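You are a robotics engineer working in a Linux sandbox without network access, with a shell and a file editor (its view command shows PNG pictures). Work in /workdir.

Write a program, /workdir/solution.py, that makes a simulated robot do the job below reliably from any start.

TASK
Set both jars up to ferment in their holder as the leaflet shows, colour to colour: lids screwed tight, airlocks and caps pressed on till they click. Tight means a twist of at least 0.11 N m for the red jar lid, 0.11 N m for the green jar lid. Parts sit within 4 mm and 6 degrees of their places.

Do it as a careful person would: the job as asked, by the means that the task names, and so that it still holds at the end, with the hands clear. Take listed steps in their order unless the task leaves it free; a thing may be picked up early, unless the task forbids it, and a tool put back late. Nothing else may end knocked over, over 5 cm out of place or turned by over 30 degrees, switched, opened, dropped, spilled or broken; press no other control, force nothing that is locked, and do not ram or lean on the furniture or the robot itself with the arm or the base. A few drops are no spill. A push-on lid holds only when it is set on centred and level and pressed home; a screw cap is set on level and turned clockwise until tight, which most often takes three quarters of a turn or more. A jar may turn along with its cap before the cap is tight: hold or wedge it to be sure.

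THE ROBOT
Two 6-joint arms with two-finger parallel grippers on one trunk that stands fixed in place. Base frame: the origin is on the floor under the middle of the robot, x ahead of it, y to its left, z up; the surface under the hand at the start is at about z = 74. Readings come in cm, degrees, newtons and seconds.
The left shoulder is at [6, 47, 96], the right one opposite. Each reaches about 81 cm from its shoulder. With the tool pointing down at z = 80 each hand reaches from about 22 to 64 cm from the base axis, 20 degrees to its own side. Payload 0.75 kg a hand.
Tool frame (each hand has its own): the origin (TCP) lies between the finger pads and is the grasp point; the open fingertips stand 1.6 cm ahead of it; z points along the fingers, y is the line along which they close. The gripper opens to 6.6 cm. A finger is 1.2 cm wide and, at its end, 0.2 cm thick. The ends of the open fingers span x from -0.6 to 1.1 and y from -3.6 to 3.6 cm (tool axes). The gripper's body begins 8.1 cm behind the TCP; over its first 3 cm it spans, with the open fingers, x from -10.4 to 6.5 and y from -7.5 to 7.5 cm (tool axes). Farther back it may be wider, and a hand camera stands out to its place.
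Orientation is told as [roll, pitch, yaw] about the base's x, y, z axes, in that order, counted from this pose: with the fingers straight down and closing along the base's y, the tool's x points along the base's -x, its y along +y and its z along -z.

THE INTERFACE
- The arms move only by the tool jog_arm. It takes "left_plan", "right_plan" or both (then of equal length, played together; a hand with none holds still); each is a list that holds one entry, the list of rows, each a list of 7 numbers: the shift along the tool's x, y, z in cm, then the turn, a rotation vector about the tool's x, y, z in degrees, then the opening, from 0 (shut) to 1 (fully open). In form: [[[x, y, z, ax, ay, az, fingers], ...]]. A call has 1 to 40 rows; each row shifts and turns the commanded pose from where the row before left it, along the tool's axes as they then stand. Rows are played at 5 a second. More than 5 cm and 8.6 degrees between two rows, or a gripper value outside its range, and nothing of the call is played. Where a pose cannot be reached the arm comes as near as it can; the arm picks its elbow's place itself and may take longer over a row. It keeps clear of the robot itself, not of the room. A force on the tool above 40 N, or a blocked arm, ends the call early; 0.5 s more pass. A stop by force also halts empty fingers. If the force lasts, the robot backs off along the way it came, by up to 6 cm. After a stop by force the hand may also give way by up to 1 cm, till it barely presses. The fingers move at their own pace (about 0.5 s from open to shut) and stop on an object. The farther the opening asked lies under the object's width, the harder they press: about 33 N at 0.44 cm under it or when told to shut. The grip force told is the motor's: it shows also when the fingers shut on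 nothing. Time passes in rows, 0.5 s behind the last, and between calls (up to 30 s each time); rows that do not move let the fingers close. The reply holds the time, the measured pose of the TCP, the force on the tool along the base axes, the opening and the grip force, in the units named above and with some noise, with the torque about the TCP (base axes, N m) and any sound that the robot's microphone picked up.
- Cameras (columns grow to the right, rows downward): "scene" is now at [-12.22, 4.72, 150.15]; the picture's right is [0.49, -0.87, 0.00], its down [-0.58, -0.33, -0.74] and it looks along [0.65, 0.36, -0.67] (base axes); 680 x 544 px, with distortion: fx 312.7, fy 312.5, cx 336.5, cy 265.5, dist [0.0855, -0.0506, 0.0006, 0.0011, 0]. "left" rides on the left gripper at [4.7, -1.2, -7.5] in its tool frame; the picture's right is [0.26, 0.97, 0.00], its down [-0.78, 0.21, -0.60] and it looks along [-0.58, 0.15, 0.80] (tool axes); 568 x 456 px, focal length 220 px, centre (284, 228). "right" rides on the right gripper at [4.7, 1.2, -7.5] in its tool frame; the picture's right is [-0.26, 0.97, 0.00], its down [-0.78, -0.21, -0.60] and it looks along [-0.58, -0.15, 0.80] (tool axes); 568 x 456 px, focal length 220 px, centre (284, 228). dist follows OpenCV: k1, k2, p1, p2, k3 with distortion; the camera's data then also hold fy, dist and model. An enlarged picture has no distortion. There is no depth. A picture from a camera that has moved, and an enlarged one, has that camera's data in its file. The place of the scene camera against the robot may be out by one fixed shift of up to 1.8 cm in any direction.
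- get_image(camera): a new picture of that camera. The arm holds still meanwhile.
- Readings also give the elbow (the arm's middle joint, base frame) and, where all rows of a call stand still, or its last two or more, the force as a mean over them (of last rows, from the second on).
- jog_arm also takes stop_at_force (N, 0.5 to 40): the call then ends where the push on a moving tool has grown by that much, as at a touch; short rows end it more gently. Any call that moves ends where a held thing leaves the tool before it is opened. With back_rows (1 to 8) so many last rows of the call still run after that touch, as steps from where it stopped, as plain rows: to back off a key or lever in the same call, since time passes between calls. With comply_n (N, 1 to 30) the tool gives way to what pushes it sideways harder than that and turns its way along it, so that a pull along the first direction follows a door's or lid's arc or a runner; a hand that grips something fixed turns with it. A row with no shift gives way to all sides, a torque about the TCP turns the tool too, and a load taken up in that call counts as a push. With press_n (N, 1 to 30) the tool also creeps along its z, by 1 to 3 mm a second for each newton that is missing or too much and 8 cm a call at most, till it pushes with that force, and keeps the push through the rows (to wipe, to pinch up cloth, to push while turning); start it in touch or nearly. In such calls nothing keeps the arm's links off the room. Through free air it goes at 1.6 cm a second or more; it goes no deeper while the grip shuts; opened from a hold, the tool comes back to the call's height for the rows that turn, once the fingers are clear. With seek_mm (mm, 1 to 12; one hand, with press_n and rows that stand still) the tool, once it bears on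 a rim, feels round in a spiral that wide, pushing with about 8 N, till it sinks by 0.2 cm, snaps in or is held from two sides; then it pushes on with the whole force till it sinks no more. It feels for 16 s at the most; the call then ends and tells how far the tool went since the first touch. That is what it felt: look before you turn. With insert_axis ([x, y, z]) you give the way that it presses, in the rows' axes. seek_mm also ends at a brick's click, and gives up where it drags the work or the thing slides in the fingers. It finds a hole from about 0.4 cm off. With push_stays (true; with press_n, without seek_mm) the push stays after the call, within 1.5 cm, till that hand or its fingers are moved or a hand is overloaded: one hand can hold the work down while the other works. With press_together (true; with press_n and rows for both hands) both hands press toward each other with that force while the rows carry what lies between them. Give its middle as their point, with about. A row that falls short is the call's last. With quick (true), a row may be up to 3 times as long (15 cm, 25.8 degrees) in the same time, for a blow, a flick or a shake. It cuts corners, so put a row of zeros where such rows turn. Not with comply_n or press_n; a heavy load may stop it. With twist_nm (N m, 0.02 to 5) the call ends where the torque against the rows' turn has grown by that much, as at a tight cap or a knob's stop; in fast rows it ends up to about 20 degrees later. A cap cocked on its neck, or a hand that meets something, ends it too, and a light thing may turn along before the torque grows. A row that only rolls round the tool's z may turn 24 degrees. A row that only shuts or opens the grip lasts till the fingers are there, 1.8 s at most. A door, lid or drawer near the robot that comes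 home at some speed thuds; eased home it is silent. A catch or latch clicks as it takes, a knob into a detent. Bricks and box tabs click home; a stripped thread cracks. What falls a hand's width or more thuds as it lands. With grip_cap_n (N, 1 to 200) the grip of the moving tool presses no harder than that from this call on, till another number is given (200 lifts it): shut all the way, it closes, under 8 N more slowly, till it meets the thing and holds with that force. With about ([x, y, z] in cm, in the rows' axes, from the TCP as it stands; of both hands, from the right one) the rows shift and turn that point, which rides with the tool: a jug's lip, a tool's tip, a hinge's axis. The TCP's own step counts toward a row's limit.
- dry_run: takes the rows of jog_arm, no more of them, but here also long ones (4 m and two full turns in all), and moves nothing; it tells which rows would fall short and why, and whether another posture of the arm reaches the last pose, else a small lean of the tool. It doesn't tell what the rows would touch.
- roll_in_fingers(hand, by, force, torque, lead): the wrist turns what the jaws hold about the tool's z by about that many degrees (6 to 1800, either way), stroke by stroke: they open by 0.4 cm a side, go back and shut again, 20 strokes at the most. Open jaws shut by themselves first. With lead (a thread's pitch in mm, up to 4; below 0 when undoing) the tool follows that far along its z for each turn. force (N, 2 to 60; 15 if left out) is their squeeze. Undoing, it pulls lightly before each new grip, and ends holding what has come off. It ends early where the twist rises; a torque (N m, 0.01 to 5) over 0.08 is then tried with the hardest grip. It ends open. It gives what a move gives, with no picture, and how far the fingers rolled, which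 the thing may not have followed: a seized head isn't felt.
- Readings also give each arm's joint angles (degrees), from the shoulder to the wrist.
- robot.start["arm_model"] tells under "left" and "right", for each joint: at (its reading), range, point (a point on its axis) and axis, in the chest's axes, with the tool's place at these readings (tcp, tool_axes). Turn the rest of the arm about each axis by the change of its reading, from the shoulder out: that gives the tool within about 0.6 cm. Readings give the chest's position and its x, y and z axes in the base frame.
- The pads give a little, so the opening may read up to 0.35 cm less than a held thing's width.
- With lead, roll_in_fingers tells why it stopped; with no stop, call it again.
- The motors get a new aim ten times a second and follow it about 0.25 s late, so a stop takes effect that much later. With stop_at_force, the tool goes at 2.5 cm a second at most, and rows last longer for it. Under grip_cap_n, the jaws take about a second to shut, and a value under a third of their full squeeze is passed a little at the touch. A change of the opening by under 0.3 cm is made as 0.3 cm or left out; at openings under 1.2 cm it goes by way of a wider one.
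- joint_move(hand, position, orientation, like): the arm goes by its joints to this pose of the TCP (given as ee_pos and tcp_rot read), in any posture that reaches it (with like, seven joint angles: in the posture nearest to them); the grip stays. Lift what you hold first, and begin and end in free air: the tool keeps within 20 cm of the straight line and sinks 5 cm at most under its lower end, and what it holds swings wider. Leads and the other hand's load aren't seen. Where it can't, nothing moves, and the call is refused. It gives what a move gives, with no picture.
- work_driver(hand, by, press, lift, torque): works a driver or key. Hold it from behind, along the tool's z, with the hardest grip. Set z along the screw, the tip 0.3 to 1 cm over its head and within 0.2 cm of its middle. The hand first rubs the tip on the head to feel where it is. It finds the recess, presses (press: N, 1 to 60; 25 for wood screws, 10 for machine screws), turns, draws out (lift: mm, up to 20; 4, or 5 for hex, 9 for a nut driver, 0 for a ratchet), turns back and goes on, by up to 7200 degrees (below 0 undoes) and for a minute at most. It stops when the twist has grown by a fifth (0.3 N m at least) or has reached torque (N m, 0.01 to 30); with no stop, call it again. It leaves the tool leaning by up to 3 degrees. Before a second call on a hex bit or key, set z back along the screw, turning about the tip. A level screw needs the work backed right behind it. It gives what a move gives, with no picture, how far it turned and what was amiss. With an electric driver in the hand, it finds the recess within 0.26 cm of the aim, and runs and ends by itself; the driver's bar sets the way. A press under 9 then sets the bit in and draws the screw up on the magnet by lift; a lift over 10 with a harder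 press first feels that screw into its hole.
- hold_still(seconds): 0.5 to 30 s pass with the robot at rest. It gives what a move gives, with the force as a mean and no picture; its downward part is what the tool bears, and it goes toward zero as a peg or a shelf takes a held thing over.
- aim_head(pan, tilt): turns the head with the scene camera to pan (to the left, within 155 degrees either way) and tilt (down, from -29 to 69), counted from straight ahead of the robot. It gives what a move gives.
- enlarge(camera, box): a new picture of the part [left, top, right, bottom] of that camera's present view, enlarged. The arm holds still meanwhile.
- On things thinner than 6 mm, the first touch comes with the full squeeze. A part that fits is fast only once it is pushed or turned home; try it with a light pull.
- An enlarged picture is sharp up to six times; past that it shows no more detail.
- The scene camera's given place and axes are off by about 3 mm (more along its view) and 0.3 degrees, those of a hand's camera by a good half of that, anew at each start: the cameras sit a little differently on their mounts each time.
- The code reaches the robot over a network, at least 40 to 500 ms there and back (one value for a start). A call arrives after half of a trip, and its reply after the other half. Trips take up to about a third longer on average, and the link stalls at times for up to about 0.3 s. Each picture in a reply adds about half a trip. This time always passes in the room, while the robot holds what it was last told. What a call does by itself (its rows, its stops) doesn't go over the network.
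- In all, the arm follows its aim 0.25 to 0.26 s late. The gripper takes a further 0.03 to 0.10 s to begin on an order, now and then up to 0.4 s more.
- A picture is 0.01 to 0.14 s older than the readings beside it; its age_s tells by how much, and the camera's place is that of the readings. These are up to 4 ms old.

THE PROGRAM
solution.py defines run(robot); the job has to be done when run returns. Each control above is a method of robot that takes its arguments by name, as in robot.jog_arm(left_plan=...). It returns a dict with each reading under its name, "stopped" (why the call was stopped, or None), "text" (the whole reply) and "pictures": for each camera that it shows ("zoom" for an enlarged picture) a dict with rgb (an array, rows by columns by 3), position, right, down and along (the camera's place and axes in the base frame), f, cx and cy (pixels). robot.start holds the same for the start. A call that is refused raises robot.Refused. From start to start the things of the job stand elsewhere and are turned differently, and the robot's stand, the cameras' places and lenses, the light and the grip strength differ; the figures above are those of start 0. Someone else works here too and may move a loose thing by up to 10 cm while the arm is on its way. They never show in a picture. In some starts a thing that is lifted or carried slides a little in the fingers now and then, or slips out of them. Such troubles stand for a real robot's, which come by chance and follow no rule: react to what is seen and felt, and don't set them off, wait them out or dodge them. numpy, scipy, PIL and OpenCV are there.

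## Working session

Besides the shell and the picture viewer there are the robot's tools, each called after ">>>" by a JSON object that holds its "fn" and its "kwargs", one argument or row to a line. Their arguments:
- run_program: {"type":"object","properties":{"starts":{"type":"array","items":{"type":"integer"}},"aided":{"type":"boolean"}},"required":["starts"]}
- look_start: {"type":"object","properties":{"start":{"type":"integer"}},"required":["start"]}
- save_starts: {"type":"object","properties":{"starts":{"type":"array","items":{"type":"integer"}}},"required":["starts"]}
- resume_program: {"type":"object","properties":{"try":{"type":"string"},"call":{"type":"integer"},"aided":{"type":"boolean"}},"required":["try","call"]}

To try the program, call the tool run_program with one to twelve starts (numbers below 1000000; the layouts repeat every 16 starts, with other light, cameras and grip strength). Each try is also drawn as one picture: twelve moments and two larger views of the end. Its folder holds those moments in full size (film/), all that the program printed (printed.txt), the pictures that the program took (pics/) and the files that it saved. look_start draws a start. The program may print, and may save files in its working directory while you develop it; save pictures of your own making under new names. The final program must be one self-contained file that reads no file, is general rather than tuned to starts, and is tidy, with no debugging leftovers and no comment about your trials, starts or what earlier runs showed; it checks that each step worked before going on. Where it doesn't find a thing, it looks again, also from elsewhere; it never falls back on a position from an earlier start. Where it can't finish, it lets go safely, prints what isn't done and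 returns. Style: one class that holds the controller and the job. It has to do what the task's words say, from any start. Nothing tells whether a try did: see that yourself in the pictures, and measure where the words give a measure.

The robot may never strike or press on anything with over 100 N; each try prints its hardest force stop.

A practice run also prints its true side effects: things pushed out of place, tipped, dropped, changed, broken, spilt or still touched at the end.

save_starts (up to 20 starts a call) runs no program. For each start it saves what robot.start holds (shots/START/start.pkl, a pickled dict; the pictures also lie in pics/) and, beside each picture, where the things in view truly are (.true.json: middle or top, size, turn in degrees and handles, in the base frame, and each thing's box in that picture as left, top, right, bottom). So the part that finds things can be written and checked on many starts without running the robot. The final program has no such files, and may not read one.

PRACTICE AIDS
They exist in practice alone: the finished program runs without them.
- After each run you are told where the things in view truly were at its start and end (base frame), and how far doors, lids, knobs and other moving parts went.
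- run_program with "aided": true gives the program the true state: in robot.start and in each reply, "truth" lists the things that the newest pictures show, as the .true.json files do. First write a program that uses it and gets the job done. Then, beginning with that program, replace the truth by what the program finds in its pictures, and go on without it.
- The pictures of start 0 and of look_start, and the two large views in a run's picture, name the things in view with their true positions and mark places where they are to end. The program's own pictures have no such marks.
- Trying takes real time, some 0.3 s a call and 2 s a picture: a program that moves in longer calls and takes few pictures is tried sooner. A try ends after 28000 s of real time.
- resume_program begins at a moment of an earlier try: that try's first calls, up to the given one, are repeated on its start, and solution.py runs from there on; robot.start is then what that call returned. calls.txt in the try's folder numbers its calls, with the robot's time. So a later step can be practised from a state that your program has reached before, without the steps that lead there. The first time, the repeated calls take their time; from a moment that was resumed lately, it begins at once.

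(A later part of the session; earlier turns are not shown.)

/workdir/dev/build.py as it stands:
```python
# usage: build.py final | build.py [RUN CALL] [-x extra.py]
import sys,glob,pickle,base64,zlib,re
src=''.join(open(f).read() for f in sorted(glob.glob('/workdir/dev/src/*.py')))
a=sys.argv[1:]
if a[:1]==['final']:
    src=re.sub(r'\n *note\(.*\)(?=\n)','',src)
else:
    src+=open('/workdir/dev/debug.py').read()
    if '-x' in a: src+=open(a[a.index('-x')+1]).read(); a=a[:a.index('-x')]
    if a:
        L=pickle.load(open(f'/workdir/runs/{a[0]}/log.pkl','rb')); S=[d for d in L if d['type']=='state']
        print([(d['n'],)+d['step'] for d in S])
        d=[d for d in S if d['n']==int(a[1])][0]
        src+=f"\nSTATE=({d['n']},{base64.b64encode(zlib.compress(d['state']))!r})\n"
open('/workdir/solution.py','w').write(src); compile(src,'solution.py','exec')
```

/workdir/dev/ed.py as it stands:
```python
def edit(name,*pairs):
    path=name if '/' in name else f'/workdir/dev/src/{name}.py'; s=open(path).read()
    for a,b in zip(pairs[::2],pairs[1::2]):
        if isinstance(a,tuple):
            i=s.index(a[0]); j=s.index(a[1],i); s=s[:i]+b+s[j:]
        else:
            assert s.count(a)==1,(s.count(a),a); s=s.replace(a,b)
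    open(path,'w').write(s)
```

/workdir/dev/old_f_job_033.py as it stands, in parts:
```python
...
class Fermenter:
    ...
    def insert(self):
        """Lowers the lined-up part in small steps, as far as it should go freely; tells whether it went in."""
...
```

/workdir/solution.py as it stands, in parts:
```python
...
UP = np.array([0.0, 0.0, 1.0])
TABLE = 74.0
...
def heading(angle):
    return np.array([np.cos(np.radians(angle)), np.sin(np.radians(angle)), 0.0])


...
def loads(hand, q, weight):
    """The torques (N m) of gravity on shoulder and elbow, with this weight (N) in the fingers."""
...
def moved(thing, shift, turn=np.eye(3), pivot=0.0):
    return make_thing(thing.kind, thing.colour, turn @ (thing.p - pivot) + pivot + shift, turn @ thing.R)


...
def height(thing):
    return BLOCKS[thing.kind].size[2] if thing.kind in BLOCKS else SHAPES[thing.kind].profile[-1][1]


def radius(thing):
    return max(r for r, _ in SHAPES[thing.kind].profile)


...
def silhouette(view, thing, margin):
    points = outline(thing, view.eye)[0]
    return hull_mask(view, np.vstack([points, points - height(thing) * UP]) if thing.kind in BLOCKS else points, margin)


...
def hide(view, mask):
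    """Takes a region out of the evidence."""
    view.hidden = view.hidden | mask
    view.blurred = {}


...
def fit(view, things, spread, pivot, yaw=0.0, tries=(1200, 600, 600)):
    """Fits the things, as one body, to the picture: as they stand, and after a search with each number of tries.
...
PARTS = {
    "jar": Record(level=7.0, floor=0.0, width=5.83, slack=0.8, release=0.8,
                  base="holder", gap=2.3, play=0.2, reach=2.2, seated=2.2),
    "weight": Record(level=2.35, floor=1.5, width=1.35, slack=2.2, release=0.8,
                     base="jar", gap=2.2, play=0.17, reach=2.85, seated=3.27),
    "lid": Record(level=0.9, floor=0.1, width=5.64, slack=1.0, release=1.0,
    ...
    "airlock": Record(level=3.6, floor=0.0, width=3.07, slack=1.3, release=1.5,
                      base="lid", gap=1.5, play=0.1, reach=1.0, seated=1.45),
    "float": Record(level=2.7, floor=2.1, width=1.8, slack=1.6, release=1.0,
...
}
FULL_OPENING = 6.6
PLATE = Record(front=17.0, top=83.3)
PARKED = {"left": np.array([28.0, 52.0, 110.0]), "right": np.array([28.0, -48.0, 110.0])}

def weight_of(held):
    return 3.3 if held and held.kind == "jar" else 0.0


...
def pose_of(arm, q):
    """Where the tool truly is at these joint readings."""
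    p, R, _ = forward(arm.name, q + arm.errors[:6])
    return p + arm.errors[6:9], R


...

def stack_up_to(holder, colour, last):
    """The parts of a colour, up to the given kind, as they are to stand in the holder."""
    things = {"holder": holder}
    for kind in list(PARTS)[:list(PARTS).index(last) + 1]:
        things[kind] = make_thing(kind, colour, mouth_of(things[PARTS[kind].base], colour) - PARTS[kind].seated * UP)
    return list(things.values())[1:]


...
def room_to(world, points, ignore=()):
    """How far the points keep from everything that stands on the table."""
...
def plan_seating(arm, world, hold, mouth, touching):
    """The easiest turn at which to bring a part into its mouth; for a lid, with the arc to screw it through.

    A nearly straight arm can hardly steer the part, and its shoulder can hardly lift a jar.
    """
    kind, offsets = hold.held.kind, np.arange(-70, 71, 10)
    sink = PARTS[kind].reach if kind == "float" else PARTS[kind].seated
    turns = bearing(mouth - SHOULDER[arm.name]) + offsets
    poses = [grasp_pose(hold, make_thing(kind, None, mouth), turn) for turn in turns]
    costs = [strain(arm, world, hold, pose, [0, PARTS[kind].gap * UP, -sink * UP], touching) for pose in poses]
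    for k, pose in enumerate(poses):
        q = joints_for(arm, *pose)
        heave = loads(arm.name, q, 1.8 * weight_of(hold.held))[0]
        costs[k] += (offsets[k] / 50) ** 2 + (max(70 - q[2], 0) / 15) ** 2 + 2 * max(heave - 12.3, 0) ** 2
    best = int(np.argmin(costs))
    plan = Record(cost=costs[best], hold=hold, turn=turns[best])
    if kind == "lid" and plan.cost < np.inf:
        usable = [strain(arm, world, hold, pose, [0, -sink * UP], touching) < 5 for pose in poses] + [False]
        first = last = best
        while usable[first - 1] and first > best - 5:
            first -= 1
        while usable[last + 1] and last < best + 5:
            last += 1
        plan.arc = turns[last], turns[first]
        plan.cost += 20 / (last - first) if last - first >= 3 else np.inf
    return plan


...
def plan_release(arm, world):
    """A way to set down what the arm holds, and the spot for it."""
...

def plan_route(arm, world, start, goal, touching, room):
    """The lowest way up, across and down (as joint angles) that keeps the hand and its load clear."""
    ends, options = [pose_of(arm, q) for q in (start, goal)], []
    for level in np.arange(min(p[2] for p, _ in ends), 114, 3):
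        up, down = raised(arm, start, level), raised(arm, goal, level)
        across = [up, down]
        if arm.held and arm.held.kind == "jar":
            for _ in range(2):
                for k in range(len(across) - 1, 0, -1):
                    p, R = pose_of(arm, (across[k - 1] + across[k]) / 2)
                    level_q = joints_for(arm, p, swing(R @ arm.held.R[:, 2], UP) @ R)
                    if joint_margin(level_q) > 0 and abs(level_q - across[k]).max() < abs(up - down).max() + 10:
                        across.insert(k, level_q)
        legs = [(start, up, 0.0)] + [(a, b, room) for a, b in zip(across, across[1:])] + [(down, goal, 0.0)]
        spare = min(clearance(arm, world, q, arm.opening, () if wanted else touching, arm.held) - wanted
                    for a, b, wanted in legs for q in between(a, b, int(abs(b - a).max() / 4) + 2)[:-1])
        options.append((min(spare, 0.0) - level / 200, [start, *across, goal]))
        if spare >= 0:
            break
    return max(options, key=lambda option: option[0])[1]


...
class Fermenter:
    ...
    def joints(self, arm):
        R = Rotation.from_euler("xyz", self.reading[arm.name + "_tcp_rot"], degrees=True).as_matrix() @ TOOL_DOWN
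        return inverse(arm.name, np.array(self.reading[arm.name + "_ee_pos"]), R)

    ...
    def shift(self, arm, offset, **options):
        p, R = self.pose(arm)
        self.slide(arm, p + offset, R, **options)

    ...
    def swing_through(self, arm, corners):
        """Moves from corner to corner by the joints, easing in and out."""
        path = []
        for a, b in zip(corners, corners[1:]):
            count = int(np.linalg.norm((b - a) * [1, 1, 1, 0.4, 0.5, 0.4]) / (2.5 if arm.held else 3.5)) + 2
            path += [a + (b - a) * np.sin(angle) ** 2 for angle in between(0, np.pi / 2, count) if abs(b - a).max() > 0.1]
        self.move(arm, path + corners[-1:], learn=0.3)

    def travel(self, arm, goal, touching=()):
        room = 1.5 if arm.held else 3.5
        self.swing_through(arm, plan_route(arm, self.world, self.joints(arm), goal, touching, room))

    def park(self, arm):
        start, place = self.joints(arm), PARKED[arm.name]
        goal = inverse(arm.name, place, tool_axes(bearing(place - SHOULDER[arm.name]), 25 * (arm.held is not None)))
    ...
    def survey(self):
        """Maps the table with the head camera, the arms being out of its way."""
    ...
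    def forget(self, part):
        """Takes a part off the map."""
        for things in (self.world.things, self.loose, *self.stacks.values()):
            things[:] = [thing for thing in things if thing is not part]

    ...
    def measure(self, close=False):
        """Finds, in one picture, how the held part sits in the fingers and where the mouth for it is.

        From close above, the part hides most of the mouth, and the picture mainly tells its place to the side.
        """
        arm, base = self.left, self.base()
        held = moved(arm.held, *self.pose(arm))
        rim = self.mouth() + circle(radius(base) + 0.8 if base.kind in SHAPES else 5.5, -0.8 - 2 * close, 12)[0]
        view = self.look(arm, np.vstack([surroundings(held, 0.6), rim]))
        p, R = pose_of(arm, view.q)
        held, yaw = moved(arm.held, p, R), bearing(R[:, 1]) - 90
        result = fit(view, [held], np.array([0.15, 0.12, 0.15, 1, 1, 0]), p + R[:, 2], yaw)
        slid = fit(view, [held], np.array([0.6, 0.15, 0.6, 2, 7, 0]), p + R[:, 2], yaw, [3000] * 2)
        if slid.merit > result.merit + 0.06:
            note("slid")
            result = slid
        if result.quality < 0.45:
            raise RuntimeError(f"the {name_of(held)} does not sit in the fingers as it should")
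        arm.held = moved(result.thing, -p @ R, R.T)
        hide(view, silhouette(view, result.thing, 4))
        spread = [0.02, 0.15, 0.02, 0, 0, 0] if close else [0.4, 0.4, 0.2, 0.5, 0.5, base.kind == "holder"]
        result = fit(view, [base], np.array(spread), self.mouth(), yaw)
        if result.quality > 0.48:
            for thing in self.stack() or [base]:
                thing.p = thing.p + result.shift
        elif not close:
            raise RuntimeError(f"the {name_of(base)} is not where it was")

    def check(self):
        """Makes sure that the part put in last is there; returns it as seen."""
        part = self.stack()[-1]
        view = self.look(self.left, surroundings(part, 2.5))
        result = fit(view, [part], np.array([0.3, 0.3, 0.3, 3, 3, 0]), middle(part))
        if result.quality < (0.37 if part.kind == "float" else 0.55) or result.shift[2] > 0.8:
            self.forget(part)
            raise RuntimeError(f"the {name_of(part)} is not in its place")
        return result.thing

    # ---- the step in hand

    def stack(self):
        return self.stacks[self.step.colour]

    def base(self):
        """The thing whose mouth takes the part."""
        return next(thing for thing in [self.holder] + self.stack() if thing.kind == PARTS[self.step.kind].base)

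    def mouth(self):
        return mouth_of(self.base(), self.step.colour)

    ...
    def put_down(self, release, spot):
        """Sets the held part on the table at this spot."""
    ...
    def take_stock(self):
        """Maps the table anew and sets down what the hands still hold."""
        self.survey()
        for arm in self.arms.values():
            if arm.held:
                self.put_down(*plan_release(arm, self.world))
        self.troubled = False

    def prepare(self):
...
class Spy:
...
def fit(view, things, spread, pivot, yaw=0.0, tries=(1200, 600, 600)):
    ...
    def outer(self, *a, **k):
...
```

```bash
cd /workdir/dev && cat > /tmp/e3.py <<'EOF'
import sys; sys.path.insert(0,'/workdir/dev')
from ed import edit
edit('f_job',
'''    def travel(self, arm, goal, touching=()):
        room = 1.5 if arm.held else 3.5
        self.swing_through(arm, plan_route(arm, self.world, self.joints(arm), goal, touching, room))
''','''    def travel(self, arm, goal, touching=()):
        """Moves round what is on the map; after a trouble, high enough for a jar that may stand anywhere."""
        room = 1.5 if arm.held else 3.5
        floor = (TABLE + 16 + (arm.held is not None and height(arm.held))) * self.troubled
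        self.swing_through(arm, plan_route(arm, self.world, self.joints(arm), goal, touching, room, floor))
''',
'''        self.forget(part)
        self.shift(grasp.arm, 3 * UP)
''','''        self.forget(part)
        self.draw_in(grasp.arm, part)
        self.shift(grasp.arm, 3 * UP)

    def draw_in(self, arm, part):
        """Slides a held part nearer over the table if it is too heavy to be lifted so far out."""
        q = self.joints(arm)
        excess = loads(arm.name, q, weight_of(part))[0] - MOST_HEAVE
        if excess > 0:
            ways = [-(2 + 5.5 * excess) * heading(q[0] + angle) / heading(angle)[0] for angle in (0, -20, 20, -40, 40)]
            way = max(ways, key=lambda way: min(room_to(self.world, part.p + UP + np.outer([0.5, 1], way)), radius(part) + 1))
            self.shift(arm, way, step=0.4)
''',
'''        hide(view, silhouette(view, result.thing, 4))
        spread = [0.02, 0.15, 0.02, 0, 0, 0] if close else [0.4, 0.4, 0.2, 0.5, 0.5, base.kind == "holder"]
        result = fit(view, [base], np.array(spread), self.mouth(), yaw)
        if result.quality > 0.48:
            for thing in self.stack() or [base]:
                thing.p = thing.p + result.shift
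''','''        hide(view, silhouette(view, result.thing, 4))
        ray = self.mouth() - view.eye
        start = ray * (mouth_level(held.kind) - self.mouth()[2]) / ray[2] * (not close)
        spread = [0.02, 0.15, 0.02, 0, 0, 0] if close else [0.4, 0.4, 0.13, 0.5, 0.5, base.kind == "holder"]
        result = fit(view, [moved(base, start)], np.array(spread), self.mouth() + start, yaw)
        if result.quality > 0.48:
            for thing in self.stack() or [base]:
                thing.p = thing.p + start + result.shift
''',
'''        self.survey()
        for arm in self.arms.values():
            if arm.held:
                self.put_down(*plan_release(arm, self.world))
        self.troubled = False
''','''        self.survey()
        self.troubled = False
        for arm in self.arms.values():
            if arm.held:
                self.put_down(*plan_release(arm, self.world))
''')
edit('d_plan',
'reach=1.0, seated=1.45','reach=1.0, seated=1.52',
'FULL_OPENING = 6.6\n','FULL_OPENING = 6.6\nMOST_HEAVE = 11.15\n',
'''def stack_up_to(''','''def mouth_level(kind):
    """The height of the mouth that takes this kind of part."""
    base = Record(kind=PARTS[kind].base)
    return height(base) + (TABLE if base.kind == "holder" else mouth_level(base.kind) - PARTS[base.kind].seated)


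def stack_up_to(''',
'''        heave = loads(arm.name, q, 1.8 * weight_of(hold.held))[0]
        costs[k] += (offsets[k] / 50) ** 2 + (max(70 - q[2], 0) / 15) ** 2 + 2 * max(heave - 12.3, 0) ** 2''',
'''        heave = loads(arm.name, q, weight_of(hold.held))[0] / MOST_HEAVE
        costs[k] += (offsets[k] / 50) ** 2 + (max(70 - q[2], 0) / 15) ** 2 + (18 * max(heave - 0.95, 0)) ** 2''',
'touching, room):\n    """The lowest way up, across and down (as joint angles) that keeps the hand and its load clear."""',
'touching, room, floor):\n    """The lowest way up, across (above floor) and down, as joint angles, that keeps the hand and its load clear."""',
'np.arange(min(p[2] for p, _ in ends), 114, 3)','np.arange(max(floor, min(ends[0][0][2], ends[1][0][2], 113)), 114, 3)')
edit('d_plan',
'''    ends, options = [pose_of(arm, q) for q in (start, goal)], []
    for level in np.arange(max(floor, min(ends[0][0][2], ends[1][0][2], 113)), 114, 3):''',
'''    lowest, options = min(pose_of(arm, q)[0][2] for q in (start, goal)), []
    for level in np.arange(np.clip(lowest, floor, 113), 114, 3):''')
EOF
python3 /tmp/e3.py && python3 build.py && cd .. && python3 -c "
import solution as s
print([round(s.mouth_level(k),2) for k in s.PARTS])" && cat dev/src/c_survey.py
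```

```text
[77.0, 86.27, 86.27, 87.89, 93.21, 93.21]
# ---------------------------------------------------------------- the map of the table

TABLE_AREA = (17.0, 90.0, -36.0, 72.0)
TABLE_MIDDLE = np.array([50.0, 15.0, TABLE])


def mosaic(tiles):
    """Joins pictures from one place into a view that looks straight down, a millimetre to the pixel."""
    near, far, right, left = TABLE_AREA
    eye, size = tiles[0].eye, np.array([10 * (left - right), 10 * (far - near)], int)
    camera = Record(eye=eye, axes=np.array([[0.0, -1, 0], [-1, 0, 0], [0, 0, -1]]), f=10 * (eye[2] - TABLE),
                    centre=10 * np.array([left - eye[1], far - eye[0]]), size=size)
    ground = back_project(camera, np.indices(size[::-1]).reshape(2, -1).T[:, ::-1], TABLE)
    total, weights = 0.0, 1e-6
    for tile in tiles:
        pixels = np.clip(project(tile, ground), -9, 9999).reshape(size[1], size[0], 2).astype(np.float32)
        weight = np.clip(np.minimum(pixels, tile.size - 1 - pixels).min(2, keepdims=True), 0, 40) ** 2
        total = total + cv2.remap(tile.rgb, pixels, None, cv2.INTER_LINEAR) * weight
        weights = weights + weight
    rgb = np.round(total / weights).astype(np.uint8)
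    return make_view(camera, rgb, white_balance(rgb))


def resting(kind, colour, place, yaw=None):
    """A thing on the table at this place: upright, or lying with its axis along yaw."""
    thing = make_thing(kind, colour, [place[0], place[1], TABLE])
    if yaw is None:
        return thing
    thing.R = rotation(0, 0, yaw) @ rotation(0, 90, 0)
    thing.p += radius(thing) * UP - height(thing) / 2 * thing.R[:, 2]
    return thing


def spot(view, kind, colour, centre=TABLE_MIDDLE):
    """Looks all over a mosaic for a thing resting on the table; returns the fit that it confirms best."""
    yaws, turns = np.arange(0, 360, 6), kind in BLOCKS or kind == "airlock"
    if kind in BLOCKS:
        marks = [("red", (-5.5, -4, 3)), ("green", (5.5, -4, 3))] if kind == "holder" else [("dark", (-3.5, 0, 2))]
        forms = [(make_thing(kind, None, centre, rotation(0, 0, yaw)), tint, rotation(0, 0, yaw) @ at)
                 for tint, at in marks for yaw in yaws]
    elif kind == "airlock":
        forms = [(resting(kind, colour, centre, yaw), colour, 1.6 * UP) for yaw in yaws[::2]]
    else:
        marks = {"jar": [(0, 0, 7)], "float": [(0, 0, 3.1)]}.get(kind, [(-1.6, 0, 1.3), (1.6, 0, 1.3)])
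        tint = FILLING[colour] if kind == "jar" else colour or "pale"
        forms = [(resting(kind, colour, centre), tint, np.array(at)) for at in marks]
    seeds = {tint: 4 * np.argwhere((colour_map(view, tint) & ~view.hidden)[::4, ::4])[:, ::-1] for _, tint, _ in forms}
    guesses = []
    for thing, tint, at in forms:
        shifts = back_project(view, seeds[tint][::len(seeds[tint]) * len(forms) // 120000 + 1], TABLE + at[2]) - at - centre
        points, channels, weights = template(view, [thing], 70)
        flow = (shifts @ pixel_motion(view, points, centre)[..., :3].reshape(-1, 3).T).reshape(len(shifts), len(points), 2)
        cues = sample(view, 3 if turns else 1.5, (project(view, points) + flow).astype(np.float32), channels) * weights
        scores = cues[:, channels < SLOPES].sum(1) * (0.1 + cues[:, channels >= SLOPES].sum(1))
        guesses += [(scores[i], thing, shifts[i]) for i in np.argsort(-scores)[:600 // len(forms)]]
    shortlist = []
    for _, thing, shift in sorted(guesses, key=lambda guess: -guess[0]):
        guess = moved(thing, shift)
        if len(shortlist) < 7 and all(span(guess.p - t.p) > 1.5 or abs(guess.R - t.R).max() > 0.4 for t in shortlist):
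            shortlist.append(guess)
    spread = np.array([0.5, 0.5, 0, 0, 0, 5 * turns])
    return max([fit(view, [guess], spread, middle(guess), tries=[1200]) for guess in shortlist] + [Record(quality=0.0)],
               key=lambda result: result.quality)


def spot_from_hand(view, world, kind, colour):
    """Looks for a part that is not on the map in a picture from a hand camera."""
    flat = mosaic([view])
    for thing in world.things:
        hide(flat, silhouette(flat, thing, 2))
    result = spot(flat, kind, colour, back_project(view, [view.centre], TABLE)[0])
    if result.quality < 0.45 or room_to(world, middle(result.thing)[None]) < 0.8:
        return Record(quality=0.0)
    return fit(view, result.things, np.array([0.4, 0.4, 0.1, 0, 0, 4 * is_lying(result.thing)]), middle(result.thing))


def find_leaflets(view):
    """The leaning sheets, as the two ends of their foot lines, and the part of the picture that they cover."""
    pale = cv2.morphologyEx(colour_map(view, "pale").astype(np.uint8), cv2.MORPH_CLOSE, np.ones((7, 7)))
    pale = cv2.morphologyEx(pale, cv2.MORPH_OPEN, np.ones((3, 3)))
    pale[:40] = 0
    leaflets, covered = [], np.zeros(pale.shape, np.uint8)
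    for contour in cv2.findContours(pale, cv2.RETR_EXTERNAL, cv2.CHAIN_APPROX_NONE)[0]:
        if cv2.contourArea(contour) < 6000 or contour[:, 0, 1].min() > 100:
            continue
        column, row = contour[::2, 0].T
        rim = back_project(view, contour[::2, 0], TABLE)
        ahead = (np.roll(rim, -4, 0) - np.roll(rim, 4, 0))[:, 1] < -1.2
        ahead &= view.cues[row, column, :SLOPES].max(1) > 240
        if ahead.sum() < 20:
            continue
        votes = []
        for yaw in np.arange(-25, 25, 0.5):
            depth = rim[ahead] @ heading(yaw)
            agree = (abs(depth[:, None] - depth) < 0.2).sum(1)
            votes.append((agree.max(), yaw, depth[agree.argmax()]))
        _, yaw, depth = max(votes)
        on_foot = rim[abs(rim @ heading(yaw) - depth) < 0.4] @ heading(yaw + 90)
        ends = np.array([depth * heading(yaw) + side * heading(yaw + 90) + TABLE * UP
                         for side in (on_foot.min(), on_foot.max())])
        leaflets.append(Record(foot=ends.mean(0), R=rotation(0, 0, yaw), half=np.ptp(on_foot) / 2))
        top = ends + LEAFLET.height * (UP + np.tan(np.radians(LEAFLET.lean)) * heading(yaw))
        cv2.fillConvexPoly(covered, cv2.convexHull(project(view, np.vstack([ends, top])).astype(np.int32)), 1)
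    return leaflets, cv2.dilate(covered, np.ones((5, 5))) > 0


def find_clutter(view, things):
    """Columns (x, y, top) of whatever else stands among or beyond the things: not wood, and not accounted for."""
    odd = ~colour_map(view, "wood") | colour_map(view, "bean") | (view.image.max(2) < 35)
    odd = cv2.morphologyEx((odd & ~view.hidden).astype(np.uint8), cv2.MORPH_OPEN, np.ones((5, 5)))
    odd = np.pad(cv2.dilate(odd, np.ones((9, 9))), 1)
    near, right, _ = np.min([thing.p for thing in things], axis=0)
    cells = np.array([(x, y, TABLE) for x in np.arange(max(near, 26), 80) for y in np.arange(right, TABLE_AREA[3])])
    top, solid = np.zeros(len(cells)), True
    for level in np.arange(0.0, 5.6, 0.5):
        column, row = np.clip(project(view, cells + level * UP) + 1.5, 0, view.size + 1).astype(int).T
        solid = solid & (odd[row, column] > 0)
        top[solid] = level
    return (cells + np.outer(top, UP))[top > 0.9]


def find_holder(view, earlier, stacked):
    """The holder; as jars in it may hide its labels, it is looked for together with them, first where it was."""
    def fit_filled(holder, reach, tries):
        body = [holder] + [stack[0] for stack in stacked(holder).values() if stack]
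        return fit(view, body, np.array([reach, reach, 0, 0, 0, 3 * reach]), middle(holder), tries=tries)

    results = [fit_filled(earlier.holder, 0.5, [1200])] if earlier else []
    if not results or results[0].quality < 0.6:
        spotted = spot(view, "holder", None)
        results += [fit_filled(spotted.thing, 0.5, [1200])] if spotted.quality else []
        results += [fit_filled(earlier.holder, 5, [9000] * 4)] if earlier else []
    results = [result for result in results if result.quality > 0.45]
    if not results:
        raise RuntimeError("the holder is not to be seen")
    return max(results, key=lambda result: result.quality).thing


def read_table(view, wanted, earlier, stacked):
    """Finds the holder, the wanted (kind, colour) things, the leaflets and other clutter in the head's mosaic.

    earlier is the last such map, if any; stacked gives, for a holder, the parts that stand in it.
    """
    sag = earlier.sag if earlier else 0.0
    view.eye = view.eye - sag * UP
    hide(view, find_leaflets(view)[1])
    holder = find_holder(view, earlier, stacked)
    if not earlier:
        level = fit(view, [holder], [2, 2, 1.5, 0, 0, 3], middle(holder), tries=()).shift
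        sag, holder, view.eye = level[2], moved(holder, level * [1, 1, 0]), view.eye - level[2] * UP
    table = Record(holder=holder, things=[], sag=sag, leaflets=earlier.leaflets if earlier else find_leaflets(view)[0])
    for thing in sum(stacked(holder).values(), []):
        hide(view, silhouette(view, thing, 3))
    order = ["jar", "lid", "airlock", "weight", "cap", "float", "rack"]
    for kind, colour in sorted(wanted + [("rack", None)], key=lambda entry: order.index(entry[0])):
        result = spot(view, kind, colour)
        if result.quality > 0.6:
            table.things.append(result.thing)
            hide(view, silhouette(view, result.thing, 2))
    hide(view, silhouette(view, holder, 2))
    table.clutter = find_clutter(view, table.things + [holder])
    table.ground = earlier.ground if earlier else [middle(thing) for thing in table.things + [holder]]
    return table
```

```bash
cd /workdir && wc -l dev/src/*.py solution.py
```

```text
   115 dev/src/a_geometry.py
   327 dev/src/b_vision.py
   165 dev/src/c_survey.py
   339 dev/src/d_plan.py
    68 dev/src/e_calib.py
   662 dev/src/f_job.py
  1765 solution.py
  3441 total
```

```bash
cd /workdir && cat dev/build.py && cat dev/src/a_geometry.py
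```

```text
# usage: build.py final | build.py [RUN CALL] [-x extra.py]
import sys,glob,pickle,base64,zlib,re
src=''.join(open(f).read() for f in sorted(glob.glob('/workdir/dev/src/*.py')))
a=sys.argv[1:]
if a[:1]==['final']:
    src=re.sub(r'\n *note\(.*\)(?=\n)','',src)
else:
    src+=open('/workdir/dev/debug.py').read()
    if '-x' in a: src+=open(a[a.index('-x')+1]).read(); a=a[:a.index('-x')]
    if a:
        L=pickle.load(open(f'/workdir/runs/{a[0]}/log.pkl','rb')); S=[d for d in L if d['type']=='state']
        print([(d['n'],)+d['step'] for d in S])
        d=[d for d in S if d['n']==int(a[1])][0]
        src+=f"\nSTATE=({d['n']},{base64.b64encode(zlib.compress(d['state']))!r})\n"
open('/workdir/solution.py','w').write(src); compile(src,'solution.py','exec')
"""Sets two jars up to ferment: jars, weights, lids, airlocks, floats and caps, in that order.

The head camera maps the table. Each arm is calibrated against that map with its hand camera,
which then guides every grasp and every fit. Lengths are in cm, angles in degrees.
"""
from contextlib import suppress
from types import SimpleNamespace as Record

import cv2
import numpy as np
from scipy.optimize import least_squares
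from scipy.spatial.transform import Rotation

# ---------------------------------------------------------------- geometry and kinematics

UP = np.array([0.0, 0.0, 1.0])
TABLE = 74.0
TOOL_DOWN = np.diag([-1.0, 1.0, -1.0])
SHOULDER = {"left": np.array([6.0, 47.0, 96.0]), "right": np.array([6.0, -47.0, 96.0])}
UPPER_ARM, FOREARM, HAND = np.hypot(30, 6), 30.0, 20.0
ELBOW_RISE = np.degrees(np.arctan2(30, 6))
JOINT_LOW = np.array([-150, -80, 22, -160, 14, -165])
JOINT_HIGH = np.array([150, 66, 165, 160, 118, 165])


def unit(v):
    return v / np.maximum(np.linalg.norm(v, axis=-1, keepdims=True), 1e-12)


def rotation(*vector):
    return cv2.Rodrigues(np.radians(np.array(vector, float)))[0]


def rotvec(R):
    return np.degrees(Rotation.from_matrix(R).as_rotvec())


def bearing(v):
    return np.degrees(np.arctan2(v[1], v[0]))


def heading(angle):
    return np.array([np.cos(np.radians(angle)), np.sin(np.radians(angle)), 0.0])


def span(v):
    """Horizontal length."""
    return np.hypot(v[..., 0], v[..., 1])


def swing(a, b):
    """The smallest rotation that takes the unit vector a to b."""
    axis = np.cross(a, b)
    return rotation(*unit(axis) * np.degrees(np.arctan2(np.linalg.norm(axis), a @ b)))


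def tool_axes(azimuth, tilt):
    """Fingers down, then raised by tilt towards azimuth; they close along a level line."""
    return rotation(0, 0, azimuth) @ rotation(0, -tilt, 0) @ TOOL_DOWN


def forward(hand, q):
    """Tool place, tool axes and Jacobian (per degree) for the six joint angles."""
    shoulder, waist = SHOULDER[hand], rotation(0, 0, q[0])
    elbow = shoulder + UPPER_ARM * (waist @ rotation(0, q[1] - ELBOW_RISE, 0))[:, 0]
    forearm = waist @ rotation(0, q[1] + q[2] - 90, 0)
    wrist = elbow + FOREARM * forearm[:, 0]
    bent = forearm @ rotation(-q[3], 0, 0) @ rotation(0, q[4], 0)
    R = bent @ rotation(-q[5], 0, 0) @ rotation(0, -90, 0) @ TOOL_DOWN
    p = wrist + HAND * R[:, 2]
    axes = np.array([UP, waist[:, 1], waist[:, 1], -forearm[:, 0], bent[:, 1], -bent[:, 0]])
    levers = p - np.array([shoulder, shoulder, elbow, wrist, wrist, wrist])
    return p, R, np.vstack([np.radians(np.cross(axes, levers)).T, axes.T])


def inverse(hand, p, R):
    """Joint angles for a tool pose; beyond its reach the arm comes out straight."""
    wrist = p - HAND * R[:, 2] - SHOULDER[hand]
    cosine = (wrist @ wrist - UPPER_ARM ** 2 - FOREARM ** 2) / (2 * UPPER_ARM * FOREARM)
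    bend = np.arccos(np.clip(cosine, -1, 1))
    rise = np.degrees(np.arctan2(wrist[2], span(wrist))
                      + np.arctan2(FOREARM * np.sin(bend), UPPER_ARM + FOREARM * np.cos(bend)))
    bend = np.degrees(bend)
    forearm = rotation(0, 0, bearing(wrist)) @ rotation(0, bend - rise, 0)
    M = forearm.T @ R @ TOOL_DOWN @ rotation(0, 90, 0)
    turns = np.degrees([-np.arctan2(M[1, 0], -M[2, 0]), np.arccos(np.clip(M[0, 0], -1, 1)),
                        -np.arctan2(M[0, 1], M[0, 2])])
    return np.r_[bearing(wrist), ELBOW_RISE - rise, bend + 90 - ELBOW_RISE, turns]


def wrist_motion(hand, q):
    """How the wrist's place follows the three big joints (per degree)."""
    _, R, J = forward(hand, q)
    return J[:3, :3] - np.radians(np.cross(J[3:, :3].T, HAND * R[:, 2])).T


def descents(hand, q):
    """How far outward the wrist goes for each cm by which the shoulder, and by which the elbow, lowers it."""
    J = wrist_motion(hand, q)
    return heading(q[0]) @ J[:, 1:] / -J[2, 1:]


def loads(hand, q, weight):
    """The torques (N m) of gravity on shoulder and elbow, with this weight (N) in the fingers."""
    p, R, _ = forward(hand, q)
    elbow = UPPER_ARM * np.cos(np.radians(ELBOW_RISE - q[1]))
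    levers = (p - np.outer([HAND, 12, 0], R[:, 2]) - SHOULDER[hand]) @ heading(q[0])
    weights = np.array([4.4, 7.4, weight])
    return (8.3 * elbow + weights @ levers) / 100, weights @ (levers - elbow) / 100


def joint_margin(q):
    return min(np.min(q - JOINT_LOW), np.min(JOINT_HIGH - q))
```

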